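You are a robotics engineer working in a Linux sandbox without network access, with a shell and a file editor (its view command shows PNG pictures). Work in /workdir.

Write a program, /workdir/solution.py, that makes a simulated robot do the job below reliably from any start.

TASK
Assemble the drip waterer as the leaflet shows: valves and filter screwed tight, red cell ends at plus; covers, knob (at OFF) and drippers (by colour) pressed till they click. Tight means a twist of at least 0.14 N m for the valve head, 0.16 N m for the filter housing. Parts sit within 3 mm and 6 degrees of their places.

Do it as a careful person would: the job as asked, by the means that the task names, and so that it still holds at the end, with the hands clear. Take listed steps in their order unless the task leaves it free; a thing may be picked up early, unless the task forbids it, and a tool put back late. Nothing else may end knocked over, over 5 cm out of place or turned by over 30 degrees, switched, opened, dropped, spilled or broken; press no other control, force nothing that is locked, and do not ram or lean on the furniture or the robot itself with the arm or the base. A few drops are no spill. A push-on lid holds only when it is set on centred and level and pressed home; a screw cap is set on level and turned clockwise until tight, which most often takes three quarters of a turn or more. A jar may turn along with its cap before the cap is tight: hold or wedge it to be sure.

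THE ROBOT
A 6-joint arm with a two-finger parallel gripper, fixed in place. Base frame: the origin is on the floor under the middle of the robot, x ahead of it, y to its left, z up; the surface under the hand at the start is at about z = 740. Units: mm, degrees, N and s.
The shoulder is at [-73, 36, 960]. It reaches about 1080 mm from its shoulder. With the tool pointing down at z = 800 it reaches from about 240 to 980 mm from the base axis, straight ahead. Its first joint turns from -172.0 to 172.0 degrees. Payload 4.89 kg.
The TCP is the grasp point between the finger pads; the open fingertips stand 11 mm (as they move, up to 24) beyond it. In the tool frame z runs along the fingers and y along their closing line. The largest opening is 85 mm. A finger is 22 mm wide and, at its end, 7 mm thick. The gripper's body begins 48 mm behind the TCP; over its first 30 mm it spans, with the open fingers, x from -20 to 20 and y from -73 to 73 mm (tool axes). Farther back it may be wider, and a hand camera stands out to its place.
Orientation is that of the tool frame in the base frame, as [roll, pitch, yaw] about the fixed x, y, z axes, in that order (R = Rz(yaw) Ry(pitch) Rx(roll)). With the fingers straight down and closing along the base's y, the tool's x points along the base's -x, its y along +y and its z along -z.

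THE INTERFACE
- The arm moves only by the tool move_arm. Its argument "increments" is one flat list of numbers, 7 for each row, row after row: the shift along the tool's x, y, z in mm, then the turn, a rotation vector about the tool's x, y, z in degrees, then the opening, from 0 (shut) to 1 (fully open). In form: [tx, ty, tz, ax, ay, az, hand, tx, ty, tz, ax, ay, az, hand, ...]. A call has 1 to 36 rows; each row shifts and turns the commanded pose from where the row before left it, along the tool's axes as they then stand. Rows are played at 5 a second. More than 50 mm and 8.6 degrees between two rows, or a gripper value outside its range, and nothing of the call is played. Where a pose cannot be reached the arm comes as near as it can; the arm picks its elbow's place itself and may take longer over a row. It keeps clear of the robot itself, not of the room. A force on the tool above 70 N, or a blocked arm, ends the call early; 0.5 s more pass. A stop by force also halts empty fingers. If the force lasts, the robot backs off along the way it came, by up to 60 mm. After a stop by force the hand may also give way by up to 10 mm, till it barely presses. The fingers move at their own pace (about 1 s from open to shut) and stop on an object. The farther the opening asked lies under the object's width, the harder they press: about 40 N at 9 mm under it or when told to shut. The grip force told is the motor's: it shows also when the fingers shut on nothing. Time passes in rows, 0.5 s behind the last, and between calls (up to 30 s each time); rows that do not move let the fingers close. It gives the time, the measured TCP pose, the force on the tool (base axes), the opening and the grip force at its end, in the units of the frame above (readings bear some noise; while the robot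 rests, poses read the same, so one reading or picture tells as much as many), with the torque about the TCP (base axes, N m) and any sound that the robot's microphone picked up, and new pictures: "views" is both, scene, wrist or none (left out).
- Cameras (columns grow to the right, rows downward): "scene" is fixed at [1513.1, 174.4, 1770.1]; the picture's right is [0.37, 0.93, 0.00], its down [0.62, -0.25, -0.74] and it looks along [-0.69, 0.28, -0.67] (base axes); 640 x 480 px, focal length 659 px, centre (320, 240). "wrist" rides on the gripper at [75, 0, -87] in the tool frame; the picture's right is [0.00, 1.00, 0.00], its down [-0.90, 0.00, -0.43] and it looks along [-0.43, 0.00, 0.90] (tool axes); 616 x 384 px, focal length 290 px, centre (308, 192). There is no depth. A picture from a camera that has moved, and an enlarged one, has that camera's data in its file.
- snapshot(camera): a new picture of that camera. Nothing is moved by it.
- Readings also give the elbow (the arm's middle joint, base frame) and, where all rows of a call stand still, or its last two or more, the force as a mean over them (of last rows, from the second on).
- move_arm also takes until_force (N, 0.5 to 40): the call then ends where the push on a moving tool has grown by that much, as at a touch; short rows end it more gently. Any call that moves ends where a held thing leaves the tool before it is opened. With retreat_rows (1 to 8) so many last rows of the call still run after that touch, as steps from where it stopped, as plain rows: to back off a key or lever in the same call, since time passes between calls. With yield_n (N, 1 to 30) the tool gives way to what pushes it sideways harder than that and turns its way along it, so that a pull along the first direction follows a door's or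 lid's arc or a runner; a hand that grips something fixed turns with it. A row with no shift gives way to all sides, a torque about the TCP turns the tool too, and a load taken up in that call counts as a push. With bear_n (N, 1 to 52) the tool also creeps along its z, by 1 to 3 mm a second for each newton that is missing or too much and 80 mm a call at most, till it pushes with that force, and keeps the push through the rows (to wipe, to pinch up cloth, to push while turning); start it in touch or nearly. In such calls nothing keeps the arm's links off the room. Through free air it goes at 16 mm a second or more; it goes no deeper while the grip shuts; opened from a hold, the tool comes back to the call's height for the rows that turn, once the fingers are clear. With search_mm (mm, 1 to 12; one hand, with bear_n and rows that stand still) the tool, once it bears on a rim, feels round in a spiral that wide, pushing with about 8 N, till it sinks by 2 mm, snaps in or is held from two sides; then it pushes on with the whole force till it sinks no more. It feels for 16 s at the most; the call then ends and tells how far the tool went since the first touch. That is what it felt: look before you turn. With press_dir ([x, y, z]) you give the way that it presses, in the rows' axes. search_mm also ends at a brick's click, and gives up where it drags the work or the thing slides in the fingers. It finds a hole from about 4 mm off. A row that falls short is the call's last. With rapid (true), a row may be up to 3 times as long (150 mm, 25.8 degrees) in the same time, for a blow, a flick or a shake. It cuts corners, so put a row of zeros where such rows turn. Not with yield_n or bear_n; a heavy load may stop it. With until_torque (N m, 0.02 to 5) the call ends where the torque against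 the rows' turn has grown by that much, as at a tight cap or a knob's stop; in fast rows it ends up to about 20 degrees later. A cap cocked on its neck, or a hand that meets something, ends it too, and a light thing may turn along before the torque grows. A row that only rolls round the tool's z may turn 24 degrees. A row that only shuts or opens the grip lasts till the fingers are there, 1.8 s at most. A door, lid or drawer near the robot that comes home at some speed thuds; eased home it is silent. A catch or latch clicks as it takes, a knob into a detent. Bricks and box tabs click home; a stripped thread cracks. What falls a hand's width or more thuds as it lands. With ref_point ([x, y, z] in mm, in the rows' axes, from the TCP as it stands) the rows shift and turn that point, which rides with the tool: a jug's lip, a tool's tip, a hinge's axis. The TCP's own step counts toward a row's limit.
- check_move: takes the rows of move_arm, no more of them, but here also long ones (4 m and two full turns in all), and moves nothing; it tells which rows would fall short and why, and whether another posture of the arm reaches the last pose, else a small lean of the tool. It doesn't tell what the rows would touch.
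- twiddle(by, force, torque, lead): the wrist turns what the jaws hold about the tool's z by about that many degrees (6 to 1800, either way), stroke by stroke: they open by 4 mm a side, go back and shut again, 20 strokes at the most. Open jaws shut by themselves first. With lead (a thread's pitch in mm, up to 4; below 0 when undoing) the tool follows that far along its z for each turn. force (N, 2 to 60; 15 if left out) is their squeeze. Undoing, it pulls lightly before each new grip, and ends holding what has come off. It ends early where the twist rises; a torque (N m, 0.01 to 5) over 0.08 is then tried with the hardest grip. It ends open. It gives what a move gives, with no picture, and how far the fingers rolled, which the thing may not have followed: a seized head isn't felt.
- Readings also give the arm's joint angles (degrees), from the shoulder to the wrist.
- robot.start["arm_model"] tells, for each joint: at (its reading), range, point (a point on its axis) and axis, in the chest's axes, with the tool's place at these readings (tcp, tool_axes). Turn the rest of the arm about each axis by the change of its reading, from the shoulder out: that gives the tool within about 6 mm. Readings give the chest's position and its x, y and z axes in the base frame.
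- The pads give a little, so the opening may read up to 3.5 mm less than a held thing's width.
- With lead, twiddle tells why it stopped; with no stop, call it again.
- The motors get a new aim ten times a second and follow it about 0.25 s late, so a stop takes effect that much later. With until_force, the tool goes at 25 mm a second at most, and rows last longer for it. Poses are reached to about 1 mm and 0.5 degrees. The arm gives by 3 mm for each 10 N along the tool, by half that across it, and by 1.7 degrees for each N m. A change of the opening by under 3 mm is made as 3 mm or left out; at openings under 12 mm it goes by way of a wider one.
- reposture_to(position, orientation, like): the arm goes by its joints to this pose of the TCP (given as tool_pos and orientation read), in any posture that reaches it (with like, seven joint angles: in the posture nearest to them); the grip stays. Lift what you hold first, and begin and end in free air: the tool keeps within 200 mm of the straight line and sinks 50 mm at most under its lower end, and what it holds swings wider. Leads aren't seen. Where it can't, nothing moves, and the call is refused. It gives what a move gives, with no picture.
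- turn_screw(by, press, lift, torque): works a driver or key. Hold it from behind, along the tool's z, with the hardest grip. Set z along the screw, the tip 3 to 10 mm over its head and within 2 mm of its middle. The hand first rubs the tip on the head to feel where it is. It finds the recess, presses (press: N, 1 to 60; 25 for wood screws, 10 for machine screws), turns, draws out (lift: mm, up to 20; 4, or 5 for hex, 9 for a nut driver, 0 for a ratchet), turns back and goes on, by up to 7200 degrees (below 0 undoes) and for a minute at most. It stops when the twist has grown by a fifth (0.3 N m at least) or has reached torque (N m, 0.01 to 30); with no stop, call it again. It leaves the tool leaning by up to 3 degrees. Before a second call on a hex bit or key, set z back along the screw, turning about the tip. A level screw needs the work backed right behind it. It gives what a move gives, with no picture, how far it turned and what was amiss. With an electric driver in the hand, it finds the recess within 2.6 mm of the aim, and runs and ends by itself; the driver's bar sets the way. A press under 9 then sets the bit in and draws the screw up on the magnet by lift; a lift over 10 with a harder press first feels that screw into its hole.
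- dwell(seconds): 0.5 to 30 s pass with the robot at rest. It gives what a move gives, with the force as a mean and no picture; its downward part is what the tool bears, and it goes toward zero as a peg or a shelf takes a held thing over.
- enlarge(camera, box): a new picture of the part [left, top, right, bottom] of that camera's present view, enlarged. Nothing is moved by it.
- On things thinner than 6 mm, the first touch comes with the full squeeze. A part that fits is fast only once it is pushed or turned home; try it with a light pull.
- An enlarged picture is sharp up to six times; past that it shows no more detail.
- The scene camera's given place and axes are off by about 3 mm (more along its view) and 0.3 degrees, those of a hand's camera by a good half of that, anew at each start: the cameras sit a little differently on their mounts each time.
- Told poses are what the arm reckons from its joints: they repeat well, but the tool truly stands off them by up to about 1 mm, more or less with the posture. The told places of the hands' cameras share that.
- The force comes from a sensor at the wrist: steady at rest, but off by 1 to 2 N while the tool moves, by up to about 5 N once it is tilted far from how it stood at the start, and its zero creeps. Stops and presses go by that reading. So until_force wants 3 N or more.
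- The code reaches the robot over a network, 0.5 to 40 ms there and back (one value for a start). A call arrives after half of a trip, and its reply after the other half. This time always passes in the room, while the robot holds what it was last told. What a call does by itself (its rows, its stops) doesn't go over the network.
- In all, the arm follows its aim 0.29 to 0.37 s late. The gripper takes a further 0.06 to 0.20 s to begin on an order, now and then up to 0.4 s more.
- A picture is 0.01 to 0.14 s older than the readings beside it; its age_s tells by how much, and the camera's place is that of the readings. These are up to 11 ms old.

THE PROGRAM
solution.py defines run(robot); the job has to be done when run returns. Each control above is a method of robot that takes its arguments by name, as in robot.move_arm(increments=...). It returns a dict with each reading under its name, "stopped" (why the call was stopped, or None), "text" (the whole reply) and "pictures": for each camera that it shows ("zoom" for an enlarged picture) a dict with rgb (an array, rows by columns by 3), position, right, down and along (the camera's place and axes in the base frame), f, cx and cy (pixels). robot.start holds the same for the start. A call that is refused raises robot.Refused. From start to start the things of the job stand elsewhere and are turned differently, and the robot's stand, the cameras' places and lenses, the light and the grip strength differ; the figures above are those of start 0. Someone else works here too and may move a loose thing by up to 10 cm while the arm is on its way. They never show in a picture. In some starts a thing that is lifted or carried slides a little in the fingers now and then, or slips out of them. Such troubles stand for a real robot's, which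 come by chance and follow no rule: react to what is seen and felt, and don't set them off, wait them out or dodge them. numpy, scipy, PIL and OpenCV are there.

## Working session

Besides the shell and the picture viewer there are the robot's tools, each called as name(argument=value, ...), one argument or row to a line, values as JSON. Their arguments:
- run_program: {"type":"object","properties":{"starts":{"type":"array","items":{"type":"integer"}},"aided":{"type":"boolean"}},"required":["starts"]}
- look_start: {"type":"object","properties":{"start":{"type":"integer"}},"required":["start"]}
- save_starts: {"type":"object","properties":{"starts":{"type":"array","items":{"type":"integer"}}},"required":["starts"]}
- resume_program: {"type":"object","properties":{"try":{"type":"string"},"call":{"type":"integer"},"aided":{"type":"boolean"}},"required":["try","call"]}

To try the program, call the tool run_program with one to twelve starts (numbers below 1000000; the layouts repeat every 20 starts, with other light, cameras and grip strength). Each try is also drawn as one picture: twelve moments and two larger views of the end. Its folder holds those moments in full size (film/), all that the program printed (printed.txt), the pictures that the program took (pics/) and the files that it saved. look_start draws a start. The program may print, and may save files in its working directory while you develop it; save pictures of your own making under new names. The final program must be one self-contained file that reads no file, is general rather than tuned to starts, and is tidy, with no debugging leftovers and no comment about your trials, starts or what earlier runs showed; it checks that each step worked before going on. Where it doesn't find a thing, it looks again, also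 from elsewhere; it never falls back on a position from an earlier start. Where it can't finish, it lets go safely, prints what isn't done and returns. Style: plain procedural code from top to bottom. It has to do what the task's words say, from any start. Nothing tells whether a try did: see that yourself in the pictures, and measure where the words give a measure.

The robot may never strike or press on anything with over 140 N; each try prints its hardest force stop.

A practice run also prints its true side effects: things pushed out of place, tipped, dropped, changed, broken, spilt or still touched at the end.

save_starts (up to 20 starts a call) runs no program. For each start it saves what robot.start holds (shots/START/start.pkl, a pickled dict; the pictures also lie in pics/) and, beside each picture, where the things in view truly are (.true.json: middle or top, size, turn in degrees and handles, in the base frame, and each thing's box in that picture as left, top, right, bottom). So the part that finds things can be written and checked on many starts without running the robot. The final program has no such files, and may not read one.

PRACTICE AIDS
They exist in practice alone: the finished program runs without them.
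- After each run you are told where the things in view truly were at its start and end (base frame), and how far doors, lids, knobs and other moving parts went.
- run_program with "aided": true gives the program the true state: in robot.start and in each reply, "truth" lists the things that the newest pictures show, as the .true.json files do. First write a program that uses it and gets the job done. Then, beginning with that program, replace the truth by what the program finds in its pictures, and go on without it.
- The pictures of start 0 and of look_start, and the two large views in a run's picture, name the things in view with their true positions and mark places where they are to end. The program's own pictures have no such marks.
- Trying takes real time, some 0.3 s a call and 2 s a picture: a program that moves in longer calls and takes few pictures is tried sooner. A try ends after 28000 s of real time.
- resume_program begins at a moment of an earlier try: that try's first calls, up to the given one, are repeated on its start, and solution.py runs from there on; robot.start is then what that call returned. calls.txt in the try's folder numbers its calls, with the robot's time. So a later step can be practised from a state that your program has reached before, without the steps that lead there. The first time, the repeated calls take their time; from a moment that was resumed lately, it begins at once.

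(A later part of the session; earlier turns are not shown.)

```bash
cd /workdir && cat src/e_parts.py
```

```text
# --------------------------------------------------------- finding a part


def floors(bot, place):
    """The heights that the surface under a place may have: the plate's, or the table's and a tray's."""
    u, v, _ = local(bot, place)
    return bot.base[2, 3] + np.array([0] if abs(u + 2) < 145 and abs(v - 2) < 90 else [TABLE, TRAY])


def near(place, others):
    """How many of the others lie at that place."""
    return sum(np.linalg.norm((place - other)[:2]) < 12 for other in others)


def is_free(bot, part, frame):
    """Whether a part seen here is a loose one: in the working area, not fitted and no drawing on the leaflet."""
    u, v, _ = local(bot, carry(frame, part.middle))
    fitted = any(model is part.model and np.hypot(u - seat[0, 3], v - seat[1, 3]) < 12 for model, seat in bot.fitted)
    return not fitted and abs(u) < 470 and -290 < v < (165 if abs(u) < 230 else 250)


def ground(bot, points, floor):
    """How high the waterer, its fitted parts and the leaflet stand under the points; elsewhere the floor given."""
    places = local(bot, points)
    u, v = abs(places[:, 0]), places[:, 1]
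    heights = floor + np.where(u < 235, np.clip((v - 135 + 0.12 * u) / 0.54, 0, LEAFLET_ROOM - 40), 0)
    for model, seat in [(RELIEF, pose())] + bot.fitted:
        if seat[2, 2] < 0.5:
            model, seat = shape(blocks=[((-25, -7, 0), (25, 7, 7))]), pose(seat[:3, 3])
        flat, base = places[:, :2] - seat[:2, 3], bot.base[2, 3] + seat[2, 3]
        for x, y, _, top, radius in model.drums:
            heights = np.where(np.hypot(*(flat - (x, y)).T) < radius + 1, np.maximum(heights, base + top), heights)
        for low, high in model.blocks:
            over = ((flat > low[:2] - 1) & (flat < high[:2] + 1)).all(1)
            heights = np.where(over, np.maximum(heights, base + high[2]), heights)
    return heights


def credibility(bot, part, frame):
    """How well a part could rest so (0 to 1): not sunk into the table or the plate, nor afloat above everything."""
    points = carry(frame, part.model.points)
    u, v, z = local(bot, points).T
    sunk = np.maximum(np.min([145 - abs(u + 2), 90 - abs(v - 2), -z], axis=0), TABLE - z).max()
    afloat = (points[:, 2] - ground(bot, points, bot.base[2, 3] + TRAY)).min()
    return ramp(sunk, 5, 2) * (1 - 0.3 * ramp(afloat, 3, 14))


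def postures(part, step):
    """The ways that a part may come to lie, each with its middle over the origin and its lowest point at 0."""
    frames = []
    for tilt in range(0, 91 if part.reversible else 181, step):
        count = max(round(360 * np.sin(np.radians(tilt)) / step), 1)
        for yaw in np.arange(count) * 360 / count:
            for spin in range(0, 180, step) if part.symmetry == "box" else [0]:
                frame = pose(yaw=yaw, pitch=tilt) @ pose(yaw=spin)
                lowest = carry(frame, part.model.points)[:, 2].min()
                frames.append(shifted(frame, -np.r_[carry(frame, part.middle)[:2], lowest]))
    return frames


def in_stance(part, frame):
    """Whether a part stands or lies as it does in its seat."""
    return abs(frame[2, 2] - part.stance[2, 2]) < 1e-4


def levelled(part, frame):
    """The nearest pose in which a part has its usual stance."""
    result = pose(yaw=heading(frame[:3, 2 if part.symmetry == "rod" else 0])) @ part.stance
    return shifted(result, carry(frame, part.middle) - carry(result, part.middle))


def settle(bot, views, part, frame, drop, reaches, level=True):
    """Fits a part to the views, level or free to tilt; tells how well it then agrees with each of them."""
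    spread = [3, 3, drop, 6] + ([] if level else [10, 10])
    numbers, support = fit(lambda x: [(view, part.model, nudged(frame, x)) for view in views],
                           np.zeros(len(spread)), spread, reaches)
    frame = nudged(frame, numbers)
    for index, view in enumerate(views):
        points = carry(frame, outline(view, part.model, frame)[0])
        points = points[~hidden(view, points, [(part.model, frame)])]
        support[index] *= min(in_sight(view, points, []).sum() / (0.85 * len(points) + 1), 1) ** 2
    return Record(frame=frame, place=carry(frame, part.middle), paint=paint_match(views[0], part.model, frame)[0],
                  support=np.array(support) * credibility(bot, part, frame), views=views)


def merit(sighting):
    return sighting.support.mean() * sighting.paint


def look_around(bot, u, v):
    """A wide view from above that place."""
    move(bot, at_height(bot.aim, max(bot.aim[2, 3], bot.base[2, 3] + HEADROOM + 25)),
         hand_pose(bot, (u, v, 175), 90), rest=2)
    return look(bot)


def candidates(bot, view, part, frames):
    """The likeliest sightings in a wide view of a part that has one of those poses."""
    under = on_level(view, view.centre, bot.base[2, 3] + TRAY)[0]
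    spots = np.array([under + (x, y, 0) for x in range(-270, 271, 45) for y in range(-270, 271, 45)])
    spots[:, 2] = [floors(bot, spot).mean() for spot in spots]
    rays = spots - view.frame[:3, 3]
    steep = np.linalg.norm(rays[:, :2], axis=1) < -1.2 * rays[:, 2]
    inside = (abs(project(view, spots) - view.size / 2) < view.size / 2 + 25).all(1)
    sightings = []
    for score, frame in search(view, part.model, frames, spots[steep & inside], 22.5):
        if score < 0.1 or len(sightings) == 12:
            break
        if is_free(bot, part, frame) and not near(carry(frame, part.middle), [other.place for other in sightings]):
            sightings.append(settle(bot, [view], part, frame, 2, [2.5, 1.5, 1], in_stance(part, frame)))
    sightings.sort(key=merit, reverse=True)
    trace("candidates", *[np.r_[local(bot, r.place).round(), r.support, r.paint] for r in sightings[:6]])  #DEV
    return [sighting for sighting in sightings if sighting.support[0] > 0.25 and merit(sighting) > 0.14]


def changes(bot, part, before, after):
    """The places where two pictures from the same spot differ, the most striking first."""
    kernel = np.ones((5, 5), np.uint8)
    difference = np.maximum(after.rgb - cv2.dilate(before.rgb, kernel), cv2.erode(before.rgb, kernel) - after.rgb)
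    size = part.radius * pixels_per_mm(after, bot.base[:3, 3])
    heat = cv2.GaussianBlur(ramp(difference.max(2), 6, 30), (0, 0), 0.5 * size)
    places = []
    for _ in range(8):
        _, peak, _, pixel = cv2.minMaxLoc(heat)
        cv2.circle(heat, pixel, int(1.8 * size), 0, -1)
        place = on_level(after, np.add(pixel, 0.5), bot.base[2, 3])[0]
        place = on_level(after, np.add(pixel, 0.5), floors(bot, place).mean() + part.width / 2)[0]
        if peak > 0.04 and is_free(bot, part, pose(place - part.middle)):
            places.append(place)
            trace("change", local(bot, place).round(), peak)  #DEV
    return places[:4]


def look_closely(bot, part, place, aside):
    u, v, _ = local(bot, place)
    travel(bot, hand_pose(bot, (u + aside, min(v - 45, 60 if abs(u) < 340 else 150), HEADROOM + 26), 90), rest=2)
    view = look(bot, place, part.radius + 36)
    view.blockers += [body for body in fitted_bodies(bot) if body[0] not in (HOUSING, PUMP_COVER)]
    return view


def recognise(bot, part, place):
    """Looks for a part that rests in its usual stance near that place; None if it is not there."""
    view = look_closely(bot, part, place, 0)
    hits = [frame for floor in floors(bot, place)
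            for _, frame in search(view, part.model, part.rests, [np.r_[place[:2], floor]], 15)[:3]]
    best = max((settle(bot, [view], part, frame, 0.5, [2.5, 1.5, 1, 0.7]) for frame in hits), key=merit, default=None)
    trace("recognise", *([local(bot, best.frame[:3, 3]), best.support, best.paint] if best else []))  #DEV
    return best if best and best.support[0] > 0.42 and best.paint > 0.45 else None


def study(bot, part, place):
    """Looks from two sides for a part that may lie any way, and on top of something; None if it is not there."""
    first = look_closely(bot, part, place, 0)
    u = local(bot, place)[0]
    second = look_closely(bot, part, place, np.copysign(65, u if 145 < abs(u) < 260 else -u))
    floor = floors(bot, place).mean()
    spot = on_level(first, project(first, place), floor + part.height / 2)[0]
    rated = []
    for frames, count, level in ((part.rests, 4, True), (postures(part, 18), 16, False)):
        for _, frame in search(first, part.model, frames, [np.r_[spot[:2], floor]], 21)[:count]:
            ray = first.frame[:3, 3] - carry(frame, part.middle)
            shifts = np.outer(np.arange(TABLE - 2, 32) + bot.base[2, 3] - floor, ray / ray[2])
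            shifts = shifts[[credibility(bot, part, shifted(frame, shift)) > 0 for shift in shifts]]
            frame = slide(second, part.model, frame, shifts)[1]
            sighting = settle(bot, [first, second], part, frame, 4, [3, 2, 1.2, 0.8, 0.7], level)
            rated.append((merit(sighting) * (1.1 if level else 1), sighting))
    rated.sort(key=lambda entry: -entry[0])
    trace("study", *[np.r_[local(bot, carry(r.frame, part.middle)).round(), np.degrees(np.arccos(r.frame[2, 2].clip(-1, 1))).round(), heading(bot.base[:3, :3].T @ r.frame[:3, 2]).round(), r.support, r.paint] for _, r in rated[:3]])  #DEV
    best = rated[0][1] if rated else None
    if best and abs(np.arccos(best.frame[2, 2].clip(-1, 1)) - np.arccos(part.stance[2, 2])) < np.radians(4):
        best = settle(bot, best.views, part, levelled(part, best.frame), 4, [1.2, 0.8, 0.7])
    return best if best and best.support.mean() > 0.45 and best.paint > 0.4 else None


def examine(bot, part, places):
    """Studies the places till the part is plainly at one of them; else gives the likeliest sighting, or None."""
    sightings, visited = [], []
    for place in places:
        sighting = None if near(place, visited) else study(bot, part, place)
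        visited.append(place)
        if sighting and is_free(bot, part, sighting.frame):
            if sighting.support.min() > 0.66:
                return sighting
            if near(sighting.place, bot.doubted) < 2:
                sightings.append(sighting)
    best = max(sightings, key=merit, default=None)
    if best:
        bot.doubted.append(best.place)
    return best


def overview(bot, part):
    """Pictures from both cameras with the hand over the part's tray, always from the same spot."""
    view = look_around(bot, 250 * part.side, 60)
    return [view, make_view(bot.robot.snapshot(camera="scene")["pictures"]["scene"])]


def find(bot, part):
    """Looks for a loose part: first for one that was let go, then on its tray, all round, and in any posture."""
    set_hand(bot, 85)
    if bot.set_down is not None:
        sighting = examine(bot, part, [bot.set_down])
        if sighting:
            return sighting
    views = overview(bot, part)
    if bot.before:
        sighting = examine(bot, part, [place for pair in zip(bot.before, views) for place in changes(bot, part, *pair)])
        if sighting:
            return sighting
    bot.before = bot.before or views
    own, other = 285 * part.side, -285 * part.side
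    stations = [(own, -90), (0, 40), (0, -110), (other, 60), (other, -90), (1.4 * own, 50), (1.4 * own, -90)]
    views = views[:1]
    while True:
        for candidate in candidates(bot, views[-1], part, part.rests)[:3]:
            sighting = recognise(bot, part, candidate.place)
            if sighting and is_free(bot, part, sighting.frame):
                return sighting
        if not stations:
            break
        views.append(look_around(bot, *stations.pop(0)))
    frames = part.rests[::3] + postures(part, 45 if part.symmetry == "box" else 30)
    leads = sorted((lead for view in views for lead in candidates(bot, view, part, frames)), key=merit, reverse=True)
    sighting = examine(bot, part, [lead.place for lead in leads[:16]])
    if not sighting:
        raise Setback("it is nowhere in sight")
    return sighting


# ---------------------------------------------------------- taking a part


def clutter(view, part, frame, grip):
    """How much there is to be seen where the open fingers would come down."""
    gap = grip.width / 2
    spots = np.array([(x, side * y, 0) for x in range(-13, 14, 2) for y in np.arange(gap + 3, gap + 32, 1.5)
                      for side in (-1, 1)])
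    weights = np.where(abs(spots[:, 1]) < gap + 18, 1, 0.3)
    lowest = carry(frame, part.model.points)[:, 2].min()
    spots = carry(pose(np.r_[grip.tips[:2], lowest + 5], wrist_turn(grip.tool)), spots)
    seen = in_sight(view, spots, [(part.model, frame)])
    edges = np.linalg.norm(sample(view.maps["edges"], project(view, spots)[None])[0], axis=1)
    return np.average(np.where(seen, edges, 0.05), weights=weights)


def shape_grip(bot, part, frame, wish, endwise, shift):
    """The grip nearest to a wished attitude of the tool: across the part's axis, or endwise on its two ends.

    It goes as deep as the known surroundings allow; its depth tells how far the fingertips pass the waist.
    """
    axis = frame[:3, 2]
    height, width = part.waists[-1 if axis[2] < -0.4 else 0]
    waist, across = carry(frame, (0, 0, height)), unit(wish[:3, 1] - (wish[:3, 1] @ axis) * axis)
    if endwise:
        waist, across, width = carry(frame, part.middle), axis, part.length
    elif part.symmetry == "box":
        across = frame[:3, 1]
    across = across * np.sign(across @ wish[:3, 1] + 1e-9)
    along = unit(wish[:3, 2] - (wish[:3, 2] @ across) * across)
    tool = pose(waist)
    tool[:3, :3] = np.column_stack([np.cross(across, along), across, along])
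    tool = tool @ pose((shift, 0, part.depth - fingertip(width)))
    floor = np.clip(carry(frame, part.model.points)[:, 2].min(), *(bot.base[2, 3] + np.array([TABLE, TRAY])))
    points = carry(tool, np.vstack([underside(width + 10), underside(width)]))
    lift = max((ground(bot, points, floor) + 1 - points[:, 2]).max(), 0)
    tool = shifted(tool, (0, 0, lift))
    return Record(tool=tool, width=width, depth=part.depth - lift, tips=carry(tool, (0, 0, fingertip(width))),
                  way=(wish, endwise, shift))


def righting(part, held):
    """The tool's lean for setting down a part that is held so, and how far it is then from its usual stance."""
    x, y, z = held[:3, 2]
    rod = part.symmetry == "rod"
    if abs(y) > 0.7:
        return 0, 0 if rod else 90
    slant = np.degrees(np.arctan2(x, -z))
    lean = np.clip(-slant, *LEANS)
    if not rod and abs(slant + lean) < 22:
        return lean, 0
    lean = np.clip(np.copysign(90, slant) - slant, *LEANS)
    return lean, abs(abs(slant + lean) - 90 * rod)


def plan_grip(bot, part, sighting, seat):
    """The best grip: with room for the fingers, within reach and, if possible, fit to go straight to the seat."""
    frame, turn = sighting.frame, heading(bot.base[:3, 0])
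    way, _ = outward(bot, frame[:3, 3])
    swing = wrap(heading(seat[:3, 1]) + turn - heading(frame[:3, 1]))
    grips = []
    for yaw in range(-75, 256, 15):
        upright = pose(yaw=turn + yaw, roll=180)
        wishes = [upright] + [pose(yaw=turn + yaw, pitch=lean, roll=180) for lean in (LEANS[1], -LEANS[1])]
        wishes += [swung(upright, lean * np.cross(way, (0, 0, 1)), np.zeros(3)) for lean in (10, 18, 26)]
        for wish, endwise, shift in product(wishes, {False, abs(frame[2, 2]) < 0.6}, (0, -5, 5, -9, 9)):
            direct = in_stance(part, frame) and wish is upright and not endwise and not shift
            if direct and part.symmetry == "pointer":
                direct = -30 <= yaw <= 210 and -30 <= yaw + swing <= 210
            grip = shape_grip(bot, part, frame, wish, endwise, shift)
            if abs(wrap(heading(grip.tool[:3, 1]) - heading(upright[:3, 1]))) > 7.6 or abs(grip.tool[2, 1]) > 0.6 \
                    or grip.depth < 0.5 or outward(bot, carry(grip.tool, (0, 0, -250)))[1] > 5:
                continue
            grip.direct = direct
            grip.cost = clutter(sighting.views[0], part, frame, grip) + abs(yaw - 90) / 4000 + 0.1 / (grip.depth + 0.5)
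            if not direct:
                grip.cost += 0.4 + righting(part, inverse(grip.tool) @ frame)[1] / 300
                grip.cost += abs(shift) / 200 + 0.3 * (1 + grip.tool[2, 2])
            for other in bot.shunned:
                if np.linalg.norm(grip.tips - other.tips) < 20 and abs(grip.tool[:3, 1] @ other.tool[:3, 1]) > 0.8:
                    grip.cost += 0.3 + 0.5 * (np.linalg.norm(grip.tool[:3, 3] - other.tool[:3, 3]) < 4)
            grips.append(grip)
    if not grips:
        raise Setback("the fingers cannot get at it")
    best = min(grips, key=lambda grip: grip.cost)
    trace("plan", len(grips), best.direct, round(wrap(wrist_turn(best.tool) - turn)), round(np.degrees(np.arccos(-best.tool[2, 2].clip(-1, 1)))), best.way[1:], best.depth, best.cost)  #DEV
    return best


def take(bot, part, sighting, grip):
    """Looks once more from right above, closes the fingers on the part and lifts it."""
    frame = sighting.frame
    over = carry(frame, part.model.points)[:, 2].max() + 10 + hang(bot, grip.tool) - grip.tool[2, 3]
    bot.opening = min(grip.width + 10, 85)
    travel(bot, shifted(grip.tool, (0, 0, over)), rest=2)
    view = look(bot, sighting.place, part.radius + 10)
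    closer = settle(bot, sighting.views + [view], part, frame, 3, [3, 2, 1.2, 0.8, 0.6], in_stance(part, frame))
    trace("closer", local(bot, closer.frame[:3, 3]), closer.support)  #DEV
    if closer.support[-1] < 0.4 or np.linalg.norm(closer.place - sighting.place) > 5:
        raise Setback("it is no longer where it was seen")
    grip = shape_grip(bot, part, closer.frame, *grip.way)
    line_up(bot, shifted(grip.tool, (0, 0, over - 5)), (0, 0, 20))
    bot.shunned.append(grip)
    if lower(bot, bot.aim[2, 3] - grip.tool[2, 3], 5, stride=3):
        trace("met", bot.tool[2, 3] - grip.tool[2, 3])  #DEV
        if bot.tool[2, 3] - grip.tool[2, 3] > grip.depth - 0.5:
            raise Setback("the fingers met something")
        rise(bot, 0.7)
    set_hand(bot, 0)
    trace("grip", bot.width, bot.tool[:3, 3] - grip.tool[:3, 3], bot.reply["elbow"][2])  #DEV
    if abs(bot.width - grip.width) > 3.5:
        set_hand(bot, grip.width + 12)
        raise Setback("the grip missed")
    bot.shunned, bot.set_down = [], None
    bot.load = Record(part=part, held=inverse(bot.tool) @ closer.frame, source=bot.tool, width=bot.width)
    rise(bot, 12, stride=8)


def put_down(bot, goal):
    """Sets the load down, with the tool at about that pose, and lets go."""
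    part, width = bot.load.part, bot.load.width
    travel(bot, shifted(goal, (0, 0, 14)), stride=25)
    lower(bot, 22, 3, stride=2)
    check_load(bot)
    bot.set_down, bot.load = carry(bot.tool @ bot.load.held, part.middle), None
    rise(bot, 0)
    set_hand(bot, width + 10)
    rise(bot, part.length + 10, stride=15)


def set_aside(bot):
    """Sets the load on the spare place, turned as far toward its usual stance as the wrist allows."""
    part, held = bot.load.part, bot.load.held
    goal = hand_pose(bot, SPARE, 90 if abs(held[1, 2]) > 0.7 else 180, righting(part, held)[0])
    offset = carry(goal @ held, part.middle) - goal[:3, 3]
    trace("aside", righting(part, held))  #DEV
    put_down(bot, shifted(goal, (-offset[0], -offset[1], hang(bot, goal))))


def pick(bot, part, seat):
    """Finds a part and takes it with the hand upright; one that lies wrong or too far off is set aside first."""
    for _ in range(5):
        sighting = find(bot, part)
        grip = plan_grip(bot, part, sighting, seat)
        take(bot, part, sighting, grip)
        if grip.direct:
            held = bot.load.held
            facing = heading(held[:3, 1]) + 90
            if part.symmetry != "pointer":
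                facing = 0 if part.symmetry == "round" else 180 * round(facing / 180)
            bot.load.held = pose(held[:3, 3] * (1, 0, 1), facing, roll=180) @ part.stance
            return
        set_aside(bot)
    raise Setback("it does not come to rest the right way up")


def look_in_hand(bot):
    """Measures how the load sits between the fingers, where it may have slid down."""
    part, held = bot.load.part, bot.load.held
    view = look(bot, carry(bot.tool @ held, part.middle), part.radius + 12)
    pivot = pose((0, 0, 18))

    def sitting(numbers):
        return pivot @ pose(numbers[:3], 0, numbers[3]) @ inverse(pivot) @ held @ pose(yaw=numbers[4])

    spread = [0.8, 0.2, 1, 1.5, 5 if part.symmetry == "pointer" else 0.001]
    fits = [fit(lambda x: [(view, part.model, view.tool @ sitting(x))], (0, 0, slid, 0, 0), spread, [2, 1.2, 0.8, 0.6])
            for slid in (0, 2, 4, 6, 8, 10, -2, -4)]
    numbers, support = max(fits, key=lambda entry: entry[1][0] - abs(entry[0][0]) / 15 - abs(entry[0][2]) / 80)
    trace("in hand", numbers, support, held[:3, 3])  #DEV
    result = sitting(numbers)
    if abs(numbers[3]) < 2.5:
        upright = sitting(numbers * (1, 1, 1, 0, 1))
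        result = shifted(upright, carry(result, part.foot) - carry(upright, part.foot))
    return result
```

```bash
cd /workdir && cat src/f_job.py src/c_motion.py
```

```text
# --------------------------------------------------------- fitting a part


def seat_pose(bot, seat):
    """The tool's pose with the load at home in its seat."""
    part, held = bot.load.part, bot.load.held
    turns = {"round": [90], "box": [0, 180]}.get(part.symmetry, [0])
    poses = [bot.base @ seat @ pose(yaw=turn) @ inverse(held) for turn in turns]
    return min(poses, key=lambda frame: abs(wrist_turn(frame) - wrist_turn(hand_pose(bot, seat[:3, 3], 80))))


def hover(bot, seat):
    """Brings the load over its seat and lines it up by sight; returns the tool's pose for home."""
    part = bot.load.part
    for _ in range(3):
        travel(bot, shifted(seat_pose(bot, seat), (0, 0, part.clearance + 10)), stride=25, rest=2)
        if track_base(bot):
            bot.load.held = look_in_hand(bot)
            return seat_pose(bot, seat)
        find_base(bot)
    raise Setback("the waterer is not where it was seen")


def short_of(bot, home):
    return bot.tool[2, 3] - home[2, 3]


def enter(bot, seat):
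    """Lowers the load into its seat; where it meets a rim, feels round for the way in."""
    part = bot.load.part
    for spiral in (2, 3, 4):
        home = hover(bot, seat)
        home = shifted(home, bot.base[:3, :3] @ DEV.get("offset", (0, 0, 0)))  #DEV
        line_up(bot, shifted(home, (0, 0, part.clearance + 3)), bot.load.held[:3, 3])
        if part.clearance < 30 or not lower(bot, 28, 5, stride=5):
            lower(bot, short_of(bot, home) + 3, 4)
        trace("touch", short_of(bot, home), bot.base[:3, :3].T @ (carry(bot.tool, bot.load.held[:3, 3]) - carry(home, bot.load.held[:3, 3])), bot.clicked)  #DEV
        if short_of(bot, home) > part.catch:
            move(bot, rest=1, bear_n=9, search_mm=spiral)
            trace("felt", short_of(bot, home), bot.base[:3, :3].T @ (carry(bot.tool, bot.load.held[:3, 3]) - carry(home, bot.load.held[:3, 3])), bot.clicked, str(bot.reply["stopped"])[18:50])  #DEV
        check_load(bot)
        if short_of(bot, home) < part.catch:
            return home
    raise Setback("it does not go in")


def set_in(bot, seat):
    """Sets the load into its seat and pushes it in as far as the grip allows."""
    part = bot.load.part
    home = enter(bot, seat)
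    bot.load = None
    bot.fitted.append((part.model, seat))
    if part.torque:
        return
    for force in (12, 22):
        if part.pressed and not bot.clicked:
            lower(bot, 15, force, stride=1)
            trace("press", force, short_of(bot, home), bot.clicked)  #DEV
    rise(bot, 0)
    set_hand(bot, part.width + 8)
    rise(bot, part.sunk + 14, stride=15)


def screw_tight(bot, part, seat):
    """Turns a part that sits on its thread till the twist has risen to the part's torque."""
    if abs(bot.width - part.width) > 4:
        goal = hand_pose(bot, seat[:3, 3] + (0, 0, part.height - part.sunk + fingertip(part.width) + 2), 90)
        bot.opening = part.width + 11
        travel(bot, shifted(goal, (0, 0, part.sunk + 10)))
        if lower(bot, short_of(bot, goal), 5, stride=3):
            raise Setback("the fingers met something")
    for _ in range(3):
        reply = note(bot, bot.robot.twiddle(by=1500, force=20, torque=part.torque, lead=part.lead))
        bot.aim, bot.opening = bot.tool, bot.width
        trace("twiddle", reply["stopped"], reply["fingers rolled"], reply["strokes"])  #DEV
        if "rose to the torque" in reply["text"]:
            rise(bot, part.sunk + 14, stride=15)
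            return
    raise Setback("it does not get tight")


def press_home(bot, part, seat):
    """Presses on the top of a part with the fingertips, harder and harder till it is home."""
    top = carry(seat, part.foot) + (0, 0, part.press_height)
    goal = hand_pose(bot, top + (0, 0, fingertip(0)), 90)
    travel(bot, shifted(goal, (0, 0, 22)))
    set_hand(bot, 11 if part.press_height < part.height else 0)
    line_up(bot, shifted(goal, (0, 0, 18)), (0, 0, 24))
    lower(bot, 24, 5, stride=3)
    for force in (25, 40, 52):
        if not bot.clicked and (part.clicks or force < 40 or short_of(bot, goal) > 1):
            if force > 40:
                move(bot, rest=12, bear_n=force)
            else:
                lower(bot, 24, force, stride=1)
            trace("top press", force, short_of(bot, goal), bot.clicked)  #DEV
    gap = short_of(bot, goal)
    rise(bot, 25)
    if not bot.clicked and gap > 1.8:
        raise Setback("it does not go home")


def is_seated(bot, part, seat):
    """Whether a picture shows the part at home; in doubt it looks from other sides, too."""
    bot.opening = part.width + 14
    for yaw in (None, 60, 120):
        if yaw is None:
            go(bot, bot.aim, rest=4)
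        else:
            travel(bot, hand_pose(bot, seat[:3, 3] * (1, 1, 0) + (0, 0, HEADROOM + 30), yaw), rest=2)
        track_base(bot)
        frame = bot.base @ seat
        view = look(bot, carry(frame, part.middle), part.radius + 12)
        numbers, support = fit(lambda x: [(view, part.model, nudged(frame, x))], np.zeros(4), [0.2, 0.2, 4, 5],
                               [3, 2, 1.2, 0.8, 0.6])
        trace("seated", numbers, support, paint_match(view, part.model, nudged(frame, numbers)))  #DEV
        if support[0] > 0.5 and abs(numbers[2]) < 2.5 and abs(numbers[3]) < 5:
            return True
    return False


def let_go(bot):
    """Puts a load back where it came from and lifts the hand clear."""
    if bot.load:
        try:
            check_load(bot)
            put_down(bot, bot.load.source)
        except Setback:
            set_hand(bot, max(bot.width + 11, bot.opening))
    bot.load = None
    move(bot, at_height(bot.aim, max(bot.aim[2, 3], bot.base[2, 3] + HEADROOM + 25)))


def install(bot, part, seat):
    """One step of the leaflet; tells whether it is done."""
    bot.shunned, bot.doubted, bot.before, bot.set_down = [], [], None, None
    count = len(bot.fitted)
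    for _ in range(8):
        try:
            if len(bot.fitted) == count:
                pick(bot, part, seat)
                bot.clicked = False
                set_in(bot, seat)
            if part.torque:
                screw_tight(bot, part, seat)
            elif part.pressed and not bot.clicked:
                press_home(bot, part, seat)
            if is_seated(bot, part, seat):
                return True
            print(f"{part.name}: it does not look seated")
        except Setback as trouble:
            print(f"{part.name}: {trouble}")
            trace("TROUBLE", str(trouble))  #DEV
            let_go(bot)
    return False


def kind(name, model, side, length, radius, waists, depth, clearance, catch, symmetry="round", **more):
    """A kind of part.

    side: its tray, left (-1) or right; radius: of a ball that holds it; waists: where along its axis
    it is gripped and how wide it is there (the last serves when it lies upside down); depth: how far
    the fingertips pass the waist; clearance: the height of its seat's rim; catch: within this height
    of home it is past that rim.
    """
    part = Record(name=name, model=model, side=side, length=length, radius=radius, waists=waists, depth=depth,
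                  clearance=clearance, catch=catch, symmetry=symmetry, width=waists[0][1], height=length,
                  stance=pose(), foot=(0, 0, 0), middle=(0, 0, length / 2), sunk=length - waists[0][0] + depth,
                  torque=0, pressed=False, clicks=True, reversible=False)
    if symmetry == "rod":
        part.stance, part.foot, part.middle = pose(pitch=90), (part.width / 2, 0, 0), (0, 0, 0)
        part.height, part.sunk = part.width, part.width / 2 + depth
    turns = {"round": [0], "pointer": range(0, 360, 20), "box": range(0, 180, 6), "rod": range(0, 360, 10)}
    part.rests = [pose((0, 0, part.foot[0]), turn) @ part.stance for turn in turns[symmetry]]
    part.press_height = part.height
    vars(part).update(more)
    return part


def leaflet():
    """The steps in their order, each a part and its seat in the waterer's frame."""
    screen = kind("filter screen", SCREEN, -1, 40, 22, [(30, 21.5)], 8, 9, 7.5,
                  pressed=True, clicks=False, reversible=True)
    housing = kind("filter housing", HOUSING, -1, 49, 30, [(32, 37.5), (10, 40.5)], 8, 40, 8, torque=0.2, lead=2)
    valve = kind("valve head", VALVE, -1, 28.6, 17, [(24, 26)], 8, 12, 7, torque=0.18, lead=1.5)
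    roller = kind("pump roller", ROLLER, 1, 14, 10, [(11, 14)], 6.5, 14.5, 2, reversible=True)
    pump_cover = kind("pump cover", PUMP_COVER, 1, 37.3, 34, [(33, 20), (11, 61)], 6.5, 17.5, 4, pressed=True)
    cell = kind("cell", CELL, 1, 50, 26, [(0, 14)], 4.5, 10.5, 7, "rod", pressed=True, clicks=False)
    cell_cover = kind("cell cover", CELL_COVER, 1, 23, 40, [(17, 54.5), (9, 54.5)], 8, 19.5, 8, "box", pressed=True)
    knob = kind("knob", KNOB, 1, 14.5, 17, [(11, 29.5), (5, 29)], 7.5, 9.5, 7.5, "pointer", pressed=True)
    steps = [(screen, pose((-112, 55, 0))), (housing, pose((-112, 55, 0)))]
    steps += [(valve, pose((u, -14, 0))) for u in OUTLETS]
    steps += [(roller, pose((u, v, 2.7))) for u, v in PINS] + [(pump_cover, pose((-24, 55, 0)))]
    steps += [(cell, pose((86, 69, 11), 0, 90)), (cell, pose((86, 41, 11), 180, 90)), (cell_cover, pose((86, 55, 0)))]
    for u, colour in zip(OUTLETS, COLOURS):
        dripper = kind(colour + " dripper", DRIPPERS[colour], -1, 22, 14, [(11, 20), (5, 20)], 7.5, 11, 6.5,
                       pressed=True, press_height=14)
        steps.append((dripper, pose((u, -66, 1))))
    return steps + [(knob, pose((104, -44, 0), 90))]


def survey(bot):
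    """Finds the waterer and measures its pose."""
    go(bot, at_height(bot.aim, max(bot.tool[2, 3], TABLE_HEIGHT + LEAFLET_ROOM)))
    bot.base = spot_base(bot)
    go(bot, at_height(hand_pose(bot, (0, 40, 0), 90), TABLE_HEIGHT + LEAFLET_ROOM))
    for _ in range(3):
        if calibrate(bot):
            return
    raise Setback("the views of the waterer do not agree")


def run(robot):
    bot = Record(robot=robot, opening=85, load=None, fitted=[], calibrated=False, clicked=False, lens_error=pose(),
                 gains=np.ones(3, np.float32), lens=make_view(robot.start["pictures"]["wrist"]))
    note(bot, robot.start)
    bot.shoulder = np.add(robot.start["chest position"], robot.start["arm_model"]["point"][0])
    bot.aim, bot.mount = bot.tool, inverse(bot.tool) @ bot.lens.told
    steps = leaflet()
    steps = dev_steps(bot, steps)  #DEV
    try:
        survey(bot)
        while steps:
            dev_mark(bot, steps[0][0].name)  #DEV
            if not install(bot, *steps[0]):
                break
            steps.pop(0)
        go(bot, shifted(bot.aim, (0, 0, 60)))
    except Setback as trouble:
        print(trouble)
    print("Not done: " + ", ".join(part.name for part, _ in steps) if steps else "The waterer is assembled.")

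# ------------------------------------------------------------------ motion


class Setback(Exception):
    """A step did not go as planned."""


def note(bot, reply):
    roll, pitch, yaw = reply["orientation"]
    bot.tool = pose(reply["tool_pos"], yaw, pitch, roll)
    bot.width, bot.reply = reply["width"], reply
    bot.clicked |= any(sound in reply.get("heard", "") for sound in ("snap", "click"))
    return reply


def outward(bot, place):
    """The level direction from the arm's first joint to a place, and by how much that lies beyond REACH."""
    way = np.r_[place[:2] - bot.shoulder[:2], 0]
    return way / np.linalg.norm(way), max(np.linalg.norm(way) - REACH, 0)


def hand_pose(bot, place, yaw, lean=0):
    """The tool pointing down, given in the waterer's frame and drawn back to within REACH."""
    frame = bot.base @ pose(place, yaw, lean, 180)
    way, excess = outward(bot, frame[:3, 3])
    return shifted(frame, -excess * way)


def wrist_turn(frame):
    """The tool's yaw, counted so that going from one value to another keeps the wrist off its stops."""
    middle = heading(frame[:3, 3]) + 170
    return middle + wrap(heading(frame[:3, 1]) + 90 - middle)


def between(start, end, share):
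    turn = wrist_turn(end) - wrist_turn(start)
    lean = Rotation.from_matrix((pose(yaw=-turn) @ end)[:3, :3] @ start[:3, :3].T).as_rotvec()
    frame = pose(start[:3, 3] + share * (end[:3, 3] - start[:3, 3]), share * turn)
    frame[:3, :3] = frame[:3, :3] @ Rotation.from_rotvec(share * lean).as_matrix() @ start[:3, :3]
    return frame


def rows_through(frames, opening):
    rows = []
    for start, end in zip(frames, frames[1:]):
        step = inverse(start) @ end
        rows += [*step[:3, 3], *Rotation.from_matrix(step[:3, :3]).as_rotvec(degrees=True), opening / 85]
    return [float(number) for number in rows]


def rotation_vector(start, end):
    """The turn from one pose to another, about the robot's axes."""
    return Rotation.from_matrix(end[:3, :3] @ start[:3, :3].T).as_rotvec(degrees=True)


def swung(frame, turn, pivot):
    """The pose turned by a rotation vector about a point."""
    swing = pose(pivot)
    swing[:3, :3] = Rotation.from_rotvec(turn, degrees=True).as_matrix()
    return swing @ shifted(frame, -pivot)


def move(bot, *goals, stride=35.0, rest=0, **options):
    """Goes through the goals in straight lines; returns why it stopped early, or None."""
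    frames = [bot.aim]
    for goal in goals:
        start = frames[-1]
        angle = 10 * np.linalg.norm(rotation_vector(start, between(start, goal, 0.1)))
        count = int(np.ceil(max(np.linalg.norm(goal[:3, 3] - start[:3, 3]) / stride, angle / 7.5, 1)))
        frames += [between(start, goal, (k + 1) / count) for k in range(count)]
    frames += [frames[-1]] * rest
    for first in range(0, len(frames) - 1, 36):
        chunk = frames[first:first + 37]
        stopped = note(bot, bot.robot.move_arm(increments=rows_through(chunk, bot.opening), **options))["stopped"]
        if stopped and "row's line" in stopped:
            bot.aim = at_height(chunk[0], bot.tool[2, 3])
        elif stopped or "bear_n" in options:
            bot.aim = bot.tool
        if stopped or "bear_n" in options:
            return stopped
    # The arm settles up to half a millimetre and a third of a degree off its aim; the rest is drift.
    bot.aim = aim = frames[-1]
    if not options and np.linalg.norm(bot.reply["contact_force"]) < 4:
        shift, turn = bot.tool[:3, 3] - aim[:3, 3], rotation_vector(aim, bot.tool)
        bot.aim = swung(shifted(aim, shift - shift.clip(-0.6, 0.6)), turn - turn.clip(-0.35, 0.35), aim[:3, 3])
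    return None


def check_load(bot):
    if bot.load and bot.width < bot.load.width - 4:
        bot.load = None
        raise Setback("it left the fingers")


def go(bot, *goals, **options):
    """A move through free air, which has to arrive with the load still in the hand."""
    stopped = move(bot, *goals, **options)
    check_load(bot)
    if stopped:
        raise Setback(stopped)


def set_hand(bot, opening):
    bot.opening = min(opening, 85)
    note(bot, bot.robot.move_arm(increments=[0] * 6 + [bot.opening / 85]))


def at_height(frame, height):
    return shifted(frame, (0, 0, height - frame[2, 3]))


def hang(bot, frame):
    """How far the hand and its load reach below the TCP at that pose."""
    points = underside(0)
    if bot.load:
        points = np.vstack([points, carry(bot.load.held, bot.load.part.model.points)])
    return frame[2, 3] - carry(frame, points)[:, 2].min()


def travel(bot, goal, **options):
    """Up, across and down, with the fingers and their load above everything on the table."""
    height = bot.base[2, 3] + HEADROOM + max(hang(bot, bot.aim), hang(bot, goal))
    goals = [goal]
    if np.linalg.norm(goal[:2, 3] - bot.aim[:2, 3]) > 3 or abs(wrist_turn(goal) - wrist_turn(bot.aim)) > 5:
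        if bot.aim[2, 3] < height - 1:
            goals.insert(0, at_height(bot.aim, height))
        if goal[2, 3] < height - 1:
            goals.insert(-1, at_height(goal, height))
    go(bot, *goals, **options)


def line_up(bot, goal, point):
    """Goes to the goal and steps sideways till that point of the tool is as near its place as the arm can set it."""
    go(bot, goal, stride=10)
    for _ in range(4):
        miss = (carry(goal, point) - carry(bot.tool, point)) * (1, 1, 0)
        if abs(miss).max() < 0.55:
            break
        go(bot, shifted(bot.aim, np.where(abs(miss) < 0.45, 0, miss)))


def lower(bot, distance, force, stride=1.5):
    """Goes straight down till the push has grown by that force; tells whether it did."""
    return bool(move(bot, shifted(bot.aim, (0, 0, -distance)), stride=stride, until_force=force))


def rise(bot, distance, **options):
    """Goes straight up, counting from where the tool is, not from where a push has left its aim."""
    go(bot, at_height(bot.aim, bot.tool[2, 3] + distance), **options)


def look(bot, point=None, radius=None):
    """A picture from the hand: the whole view, or enlarged to that radius round a point."""
    if point is None:
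        picture = bot.robot.snapshot(camera="wrist")["pictures"]["wrist"]
    else:
        lens = Record(frame=bot.tool @ bot.mount @ bot.lens_error, focal=bot.lens.focal, centre=bot.lens.centre)
        zoom = np.clip(bot.lens.size[1] / (2 * radius * pixels_per_mm(lens, point)), 1.2, 5)
        half = bot.lens.size / (2 * zoom)
        middle = np.clip(project(lens, point), half, bot.lens.size - half)
        box = [int(number) for number in np.r_[middle - half, middle + half]]
        picture = bot.robot.enlarge(camera="wrist", box=box)["pictures"]["zoom"]
    view = make_view(picture)
    view.frame, view.gains = view.told @ bot.lens_error, bot.gains
    view.tool = view.told @ inverse(bot.mount)
    view.blockers = [(gripper(bot.width), view.tool)]
    return view
```

```bash
cd /workdir && cat src/b_vision.py src/d_base.py
```

```text
# ------------------------------------------------------------------ vision


def make_view(picture, tool=None, opening=None):
    """A picture with its camera, its colour slopes and the fingers that stand in it."""
    frame = pose(picture["position"])
    frame[:3, :3] = np.column_stack([picture[axis] for axis in ("right", "down", "along")])
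    rgb = np.asarray(picture["rgb"], np.float32)[..., :3]
    enlarged = picture["f"] > rgb.shape[1]
    smooth = cv2.GaussianBlur(rgb, (0, 0), 1.3 if enlarged else 0.7)
    return Record(told=frame, frame=frame, focal=picture["f"], centre=np.array([picture["cx"], picture["cy"]]),
                  rgb=smooth, slopes=[cv2.Sobel(smooth, -1, k, 1 - k, scale=0.125) for k in (1, 0)],
                  size=np.array(rgb.shape[1::-1]), tool=tool, enlarged=enlarged, maps=None, gains=np.ones(3, np.float32),
                  blockers=[] if tool is None else [(gripper(opening), tool)])


def project(view, points):
    local = (np.asarray(points, float) - view.frame[:3, 3]) @ view.frame[:3, :3]
    return view.centre + view.focal * local[..., :2] / np.maximum(local[..., 2:], 1)


def on_level(view, pixels, height):
    rays = np.c_[(np.atleast_2d(pixels) - view.centre) / view.focal, np.ones(len(np.atleast_2d(pixels)))]
    rays = rays @ view.frame[:3, :3].T
    return view.frame[:3, 3] + rays * (height - view.frame[2, 3]) / rays[:, 2:]


def pixels_per_mm(view, points):
    return view.focal / np.maximum((points - view.frame[:3, 3]) @ view.frame[:3, 2], 1)


def sample(image, pixels, method=cv2.INTER_LINEAR):
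    return cv2.remap(image, (pixels - 0.5).astype(np.float32), None, method)


def hidden(view, points, bodies):
    """Which points lie behind one of the bodies (model, pose), seen from the camera."""
    result = np.zeros(len(points), bool)
    for model, frame in bodies:
        back = inverse(frame)
        start = carry(back, points)
        ray = carry(back, view.frame[:3, 3]) - start + 1e-9
        for low, high in model.blocks:
            a, b = (low + 0.2 - start) / ray, (high - 0.2 - start) / ray
            result |= np.maximum(np.minimum(a, b).max(1), 0) < np.maximum(a, b).min(1)
        for x, y, z0, z1, radius in model.drums:
            offset = start[:, :2] - (x, y)
            square = (ray[:, :2] ** 2).sum(1)
            middle = -(offset * ray[:, :2]).sum(1) / square
            half = np.sqrt(np.maximum(middle ** 2 - ((offset ** 2).sum(1) - (radius - 0.35) ** 2) / square, 0))
            a, b = (z0 + 0.05 - start[:, 2]) / ray[:, 2], (z1 - 0.35 - start[:, 2]) / ray[:, 2]
            enter = np.maximum(np.maximum(middle - half, np.minimum(a, b)), 0)
            result |= enter < np.minimum(middle + half, np.maximum(a, b))
    return result


def in_sight(view, points, bodies):
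    pixels = project(view, points)
    return ((pixels > 4) & (pixels < view.size - 4)).all(-1) & ~hidden(view, points, bodies + view.blockers)


def outline(view, model, frame):
    """A model's edges and the contours of its drums: points in its own frame, normals in the picture."""
    eye = carry(inverse(frame), view.frame[:3, 3])
    points, tangents = [model.points], [model.tangents]
    for x, y, z0, z1, radius in model.drums:
        distance = np.hypot(eye[0] - x, eye[1] - y)
        if distance < radius + 0.15 * abs(eye[2]):
            continue
        count = int(max((z1 - z0) / 2.5, 2))
        for side in (-1, 1):
            angle = np.arctan2(eye[1] - y, eye[0] - x) + side * np.arccos(radius / distance)
            foot = np.array([x + radius * np.cos(angle), y + radius * np.sin(angle), 0])
            points.append(foot + np.outer(np.linspace(z0, z1, count + 2)[1:-1], (0, 0, 1)))
            tangents.append(np.tile((0, 0, 1), (count, 1)))
    points, tangents = np.vstack(points), np.vstack(tangents)
    along = project(view, carry(frame, points + 0.1 * tangents)) - project(view, carry(frame, points))
    along /= np.linalg.norm(along, axis=1, keepdims=True) + 1e-9
    return points, np.c_[-along[:, 1], along[:, 0]]


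def find_edges(view, model, frame, reach):
    """For each visible point of the outline, the picture's edge within reach (mm) of it."""
    points, normals = outline(view, model, frame)
    seen = in_sight(view, carry(frame, points), [(model, frame)])
    points, normals = points[seen], normals[seen]
    places = carry(frame, points)
    pixels, scale = project(view, places), pixels_per_mm(view, places)
    found = glare = np.zeros(len(points), bool)
    if len(points):
        steps = np.linspace(-1, 1, 41)
        spans = np.maximum(reach * scale, 1.5)[:, None] * normals
        probes = pixels[:, None] + steps[:, None] * spans[:, None]
        dx, dy = (sample(slope, probes, cv2.INTER_CUBIC) for slope in view.slopes)
        nx, ny = normals[:, 0, None, None], normals[:, 1, None, None]
        across = np.linalg.norm(dx * nx + dy * ny, axis=2)
        clean = across - np.linalg.norm(dy * nx - dx * ny, axis=2)
        colours = sample(view.rgb, probes)
        least = (0.8 + colours.mean(2) / 90) * (1 if view.enlarged else 2)
        peak = (across >= np.roll(across, 1, 1)) & (across > np.roll(across, -1, 1)) & (clean > least)
        peak[:, [0, -1]] = False
        merit = np.where(peak, np.sqrt(np.minimum(across / least, 8)) * np.exp(-1.5 * steps ** 2), 0)
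        found = merit.max(1) > 0
        glare = ~found & (np.median(colours.mean(2), axis=1) > 235)
        pixels = probes[np.arange(len(points)), merit.argmax(1)]
    return Record(points=points[found], normals=normals[found], pixels=pixels[found],
                  scale=scale[found], visible=(~glare).sum())


def fit(arrange, start, spread, reaches):
    """Adjusts numbers till the models that arrange(numbers) lists as (view, model, pose) lie on the edges.

    spread tells how far each number may be expected to stray. Returns the numbers and,
    for each entry of the list, the share of its visible outline that has an edge.
    """
    start, spread = np.array(start, float), np.array(spread, float)
    numbers = start.copy()

    def misses(values):
        return [((project(view, carry(frame, edge.points)) - edge.pixels) * edge.normals).sum(1) / edge.scale
                for (view, _, frame), edge in zip(arrange(values), edges)]

    for reach in reaches:
        edges = [find_edges(view, model, frame, reach) for view, model, frame in arrange(numbers)]
        miss = np.concatenate(misses(numbers))
        slopes = np.column_stack([(np.concatenate(misses(numbers + step)) - miss) / 0.01
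                                  for step in 0.01 * np.eye(len(numbers))])
        change = np.zeros(len(numbers))
        for width in (1, 0.6, 0.4, 0.3, 0.3):
            weight = 4 / (1 + ((miss + slopes @ change) / (width * reach)) ** 2) ** 2
            normal = slopes.T @ (slopes * weight[:, None]) + np.diag(spread ** -2)
            change = -np.linalg.solve(normal, slopes.T @ (weight * miss) + (numbers - start) / spread ** 2)
        numbers = numbers + change
    support = [(abs(miss) < np.maximum(0.5, 0.7 / edge.scale)).sum() / max(edge.visible, 30)
               for miss, edge in zip(misses(numbers), edges)]
    arrange(numbers)
    return numbers, support


def colour_maps(rgb):
    """For each named colour, how well every pixel agrees with it (0 to 1)."""
    hue, saturation, value = cv2.split(cv2.cvtColor(rgb / 255, cv2.COLOR_RGB2HSV))
    level = value / max(np.percentile(value, 70), 0.1)

    def tint(middle, width, pale, strong):
        return ramp(abs(wrap(hue - middle)), width + 8, width) * ramp(saturation, pale, strong)

    maps = dict(red=tint(1, 10, 0.25, 0.4), orange=tint(21, 6, 0.33, 0.48), yellow=tint(51, 7, 0.35, 0.5),
                green=tint(133, 20, 0.18, 0.3), blue=tint(222, 14, 0.22, 0.38), brass=tint(42, 12, 0.3, 0.45),
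                black=ramp(level, 0.65, 0.5) * ramp(saturation, 0.33, 0.22),
                white=ramp(saturation, 0.25, 0.15) * ramp(level, 0.75, 1.0),
                navy=np.maximum(tint(222, 25, 0.08, 0.2), ramp(level, 0.3, 0.2)),
                clear=ramp((rgb[..., 2] + 1) / (rgb[..., 1] + 1), 0.95, 0.99) * ramp(saturation, 0.4, 0.28))
    return {name: image.astype(np.float32) for name, image in maps.items()}


def coarse_maps(view, scale):
    """The colour maps, and a map of edge directions blurred by about a millimetre."""
    if view.maps is None:
        view.maps = colour_maps(view.rgb * view.gains)
        light = (view.rgb.mean(2, keepdims=True) + 40) / 160
        dx, dy = (slope / light for slope in view.slopes)
        xx, yy, xy = (cv2.GaussianBlur((a * b).sum(2), (0, 0), 0.7 * scale) for a, b in ((dx, dx), (dy, dy), (dx, dy)))
        view.maps["edges"] = np.dstack([xx - yy, 2 * xy]) / (xx + yy + 120 / scale ** 1.5)[..., None]
    return view.maps


def paint_match(view, model, frame, shifts=np.zeros((1, 3))):
    """How well the picture bears the model's colours, for the pose moved by each of the shifts."""
    maps = coarse_maps(view, pixels_per_mm(view, frame[:3, 3]))
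    sums = {}
    for colour, spots in model.patches:
        spots = carry(frame, spots)
        spots = spots[~hidden(view, spots, [(model, frame)] + view.blockers)]
        if len(spots) > 2:
            sums.setdefault(colour, []).append(sample(maps[colour], project(view, spots + shifts[:, None])))
    if not sums:
        return np.zeros(len(shifts))
    shares = np.array([np.hstack(values).mean(1) for values in sums.values()])
    weights = np.array([np.hstack(values).shape[1] for values in sums.values()]) + 10.0
    return weights @ shares / weights.sum()


def slide(view, model, frame, shifts):
    """The one of the shifts that suits the picture's colours and edges best: its score and the shifted pose."""
    maps = coarse_maps(view, pixels_per_mm(view, frame[:3, 3]))
    paint = paint_match(view, model, frame, shifts)
    likely = np.flatnonzero(paint > 0.3)
    if not len(likely):
        return 0, frame
    points, normals = outline(view, model, frame)
    points = carry(frame, points)
    seen = ~hidden(view, points, [(model, frame)] + view.blockers)
    if seen.sum() < 12:
        return 0, frame
    points, normals = points[seen], normals[seen]
    doubled = np.c_[normals[:, 0] ** 2 - normals[:, 1] ** 2, 2 * normals[:, 0] * normals[:, 1]]
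    edges = (sample(maps["edges"], project(view, points + shifts[likely, None])) * doubled).sum(2).mean(1)
    score = edges * paint[likely]
    return score.max(), shifted(frame, shifts[likely[score.argmax()]])


def search(view, model, frames, spots, half):
    """Slides the model in each of its poses over squares round the spots; lists (score, pose), best first."""
    steps = np.arange(-half, half + 0.1, 1.5)
    shifts = np.array([(x, y, 0) for x in steps for y in steps])
    hits = [slide(view, model, shifted(frame, spot), shifts) for spot in spots for frame in frames]
    return sorted((hit for hit in hits if hit[0] > 0), key=lambda hit: -hit[0])


def find_discs(view, height):
    """The waterer's pose from its row of four coloured discs, or None."""
    scale = pixels_per_mm(view, on_level(view, view.centre, height))[0]
    surround = cv2.medianBlur(view.rgb.astype(np.uint8), 2 * int(np.clip(45 * scale, 10, 80)) + 1)
    maps, spots = colour_maps(150 * view.rgb / (surround + np.float32(1))), []
    for colour in COLOURS:
        mask = (maps[colour] > 0.3).astype(np.uint8)
        _, _, stats, middles = cv2.connectedComponentsWithStats(mask)
        places = on_level(view, middles[1:] + 0.5, height) if len(middles) > 1 else np.zeros((0, 3))
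        areas = stats[1:, cv2.CC_STAT_AREA] / pixels_per_mm(view, places) ** 2
        spots.append(places[(areas > 100) & (areas < 1400)])
    best, result = 12.0, None
    for red in spots[0]:
        for blue in spots[3]:
            if not len(spots[1]) or not len(spots[2]):
                continue
            error = abs(np.linalg.norm(blue - red) - (OUTLETS[3] - OUTLETS[0])) / 2
            error += sum(np.linalg.norm(spots[k] - red - (blue - red) * k / 3, axis=1).min() for k in (1, 2)) / 2
            if error < best:
                best = error
                result = pose((red + blue) / 2, heading(blue - red)) @ pose((-np.mean(OUTLETS), 66, 0))
    return result


# ------------------------------------------------------------- the waterer


def nudged(frame, numbers):
    """The pose shifted by (x, y, z) and turned about its origin by the further numbers, yaw first."""
    return pose(frame[:3, 3] + numbers[:3], *numbers[3:]) @ shifted(frame, -frame[:3, 3])


def local(bot, points):
    return carry(inverse(bot.base), points)


def fitted_bodies(bot):
    return [(model, bot.base @ seat) for model, seat in bot.fitted]


def spot_base(bot):
    """A first guess of the waterer's pose: from the start's pictures, else from a sweep above the table."""
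    height = TABLE_HEIGHT - TABLE
    for picture in bot.robot.start["pictures"].values():
        guess = find_discs(make_view(picture), height)
        if guess is not None:
            return guess
    bearing = heading(bot.tool[:3, 3])
    for reach in (600, 450):
        for side in (-25, 0, -50, 25, -75, 50):
            go(bot, pose(yaw=bearing + side) @ pose((reach, 0, bot.aim[2, 3]), 180, roll=180), until_force=15)
            guess = find_discs(look(bot), height)
            if guess is not None:
                return guess
    raise Setback("the waterer is nowhere in sight")


def match_base(bot, view, half):
    """Slides and turns the waterer's model over the view; returns its pose, or None."""
    view.blockers = view.blockers[:1]
    frames = [pose(yaw=heading(bot.base[:3, 0]) + turn) for turn in np.arange(-half / 3, half / 3 + 0.1, 1)]
    hits = search(view, BASE, frames, [bot.base[:3, 3]], half)
    if not hits:
        return None
    base = hits[0][1]
    view.blockers = view.blockers + [(model, base @ seat) for model, seat in bot.fitted]
    numbers, support = fit(lambda x: [(view, BASE, nudged(base, x))], np.zeros(4),
                           [3, 3, 0.3 if bot.calibrated else 5, 2], [4, 2.5, 1.5, 1, 0.7])
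    trace("match_base", hits[0][0], numbers, support)  #DEV
    return nudged(base, numbers) if support[0] > 0.55 else None


def find_base(bot):
    """Looks at the waterer from above and takes its pose from that picture."""
    for u, v, height, yaw in ((0, -10, 160, 90), (0, 20, 250, 90), (60, -20, 220, 0), (-60, -20, 220, 180)):
        travel(bot, hand_pose(bot, (u, v, height), yaw), rest=2)
        view = look(bot)
        base = match_base(bot, view, 15)
        if base is None:
            guess = find_discs(view, bot.base[2, 3])
            if guess is not None:
                bot.base = guess
                base = match_base(bot, view, 15)
        if base is not None:
            bot.base = base
            return view
    raise Setback("the waterer is not where it was seen")


def calibrate(bot):
    """Finds how the hand's camera sits on its mount, and with it the waterer's exact pose; tells whether it did."""
    bot.lens_error, bot.opening = pose(), 85
    views = [find_base(bot)]
    bare = carry(bot.base, [[(u, v, 0) for u in range(-130, 131, 10) for v in (5, 12)]])
    grey = np.median(sample(views[0].rgb, project(views[0], bare))[0], axis=0)
    bot.gains = (grey.mean() / grey).astype(np.float32)
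    for place, yaw in (((-10, 0, 110), 0), ((-30, 0, 95), 90), ((-10, 0, 110), 180), ((40, 0, 95), 90)):
        travel(bot, hand_pose(bot, place, yaw), rest=2)
        views.append(look(bot))
    set_hand(bot, 0)
    travel(bot, hand_pose(bot, (70, 5, fingertip(0) + 14), 90))
    if not lower(bot, 28, 5):
        raise Setback("the waterer's plate was not felt")
    base = at_height(bot.base, bot.tool[2, 3] - fingertip(0))
    go(bot, shifted(bot.aim, (0, 0, 30)))

    def arrange(numbers):
        bot.base, bot.lens_error = nudged(base, numbers[:4]), pose(numbers[4:7], *numbers[7:])
        for view in views:
            view.frame = view.told @ bot.lens_error
        return [(view, BASE, bot.base) for view in views]

    numbers, support = fit(arrange, np.zeros(10), [5, 5, 0.01, 2, 3, 3, 4, 0.3, 0.3, 0.3], [7, 5, 3, 2, 1.2, 0.8, 0.7])
    trace("calibrate", numbers, np.array(support), bot.base[:3, 3], heading(bot.base[:3, 0]))  #DEV
    bot.calibrated = min(support) > 0.55
    return bot.calibrated


def track_base(bot):
    """Renews the waterer's pose by a picture from where the hand is; tells whether it was still there."""
    view = look(bot)
    view.blockers += fitted_bodies(bot)
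    if bot.load:
        view.blockers.append((bot.load.part.model, view.tool @ bot.load.held))
    numbers, support = fit(lambda x: [(view, BASE, nudged(bot.base, x))], np.zeros(4),
                           [1, 1, 0.05, 0.3], [3, 2, 1.2, 0.8, 0.7])
    trace("base_here", numbers, support)  #DEV
    if support[0] < 0.6:
        return False
    bot.base = nudged(bot.base, numbers * (1, 1, 0, 1))
    return True
```

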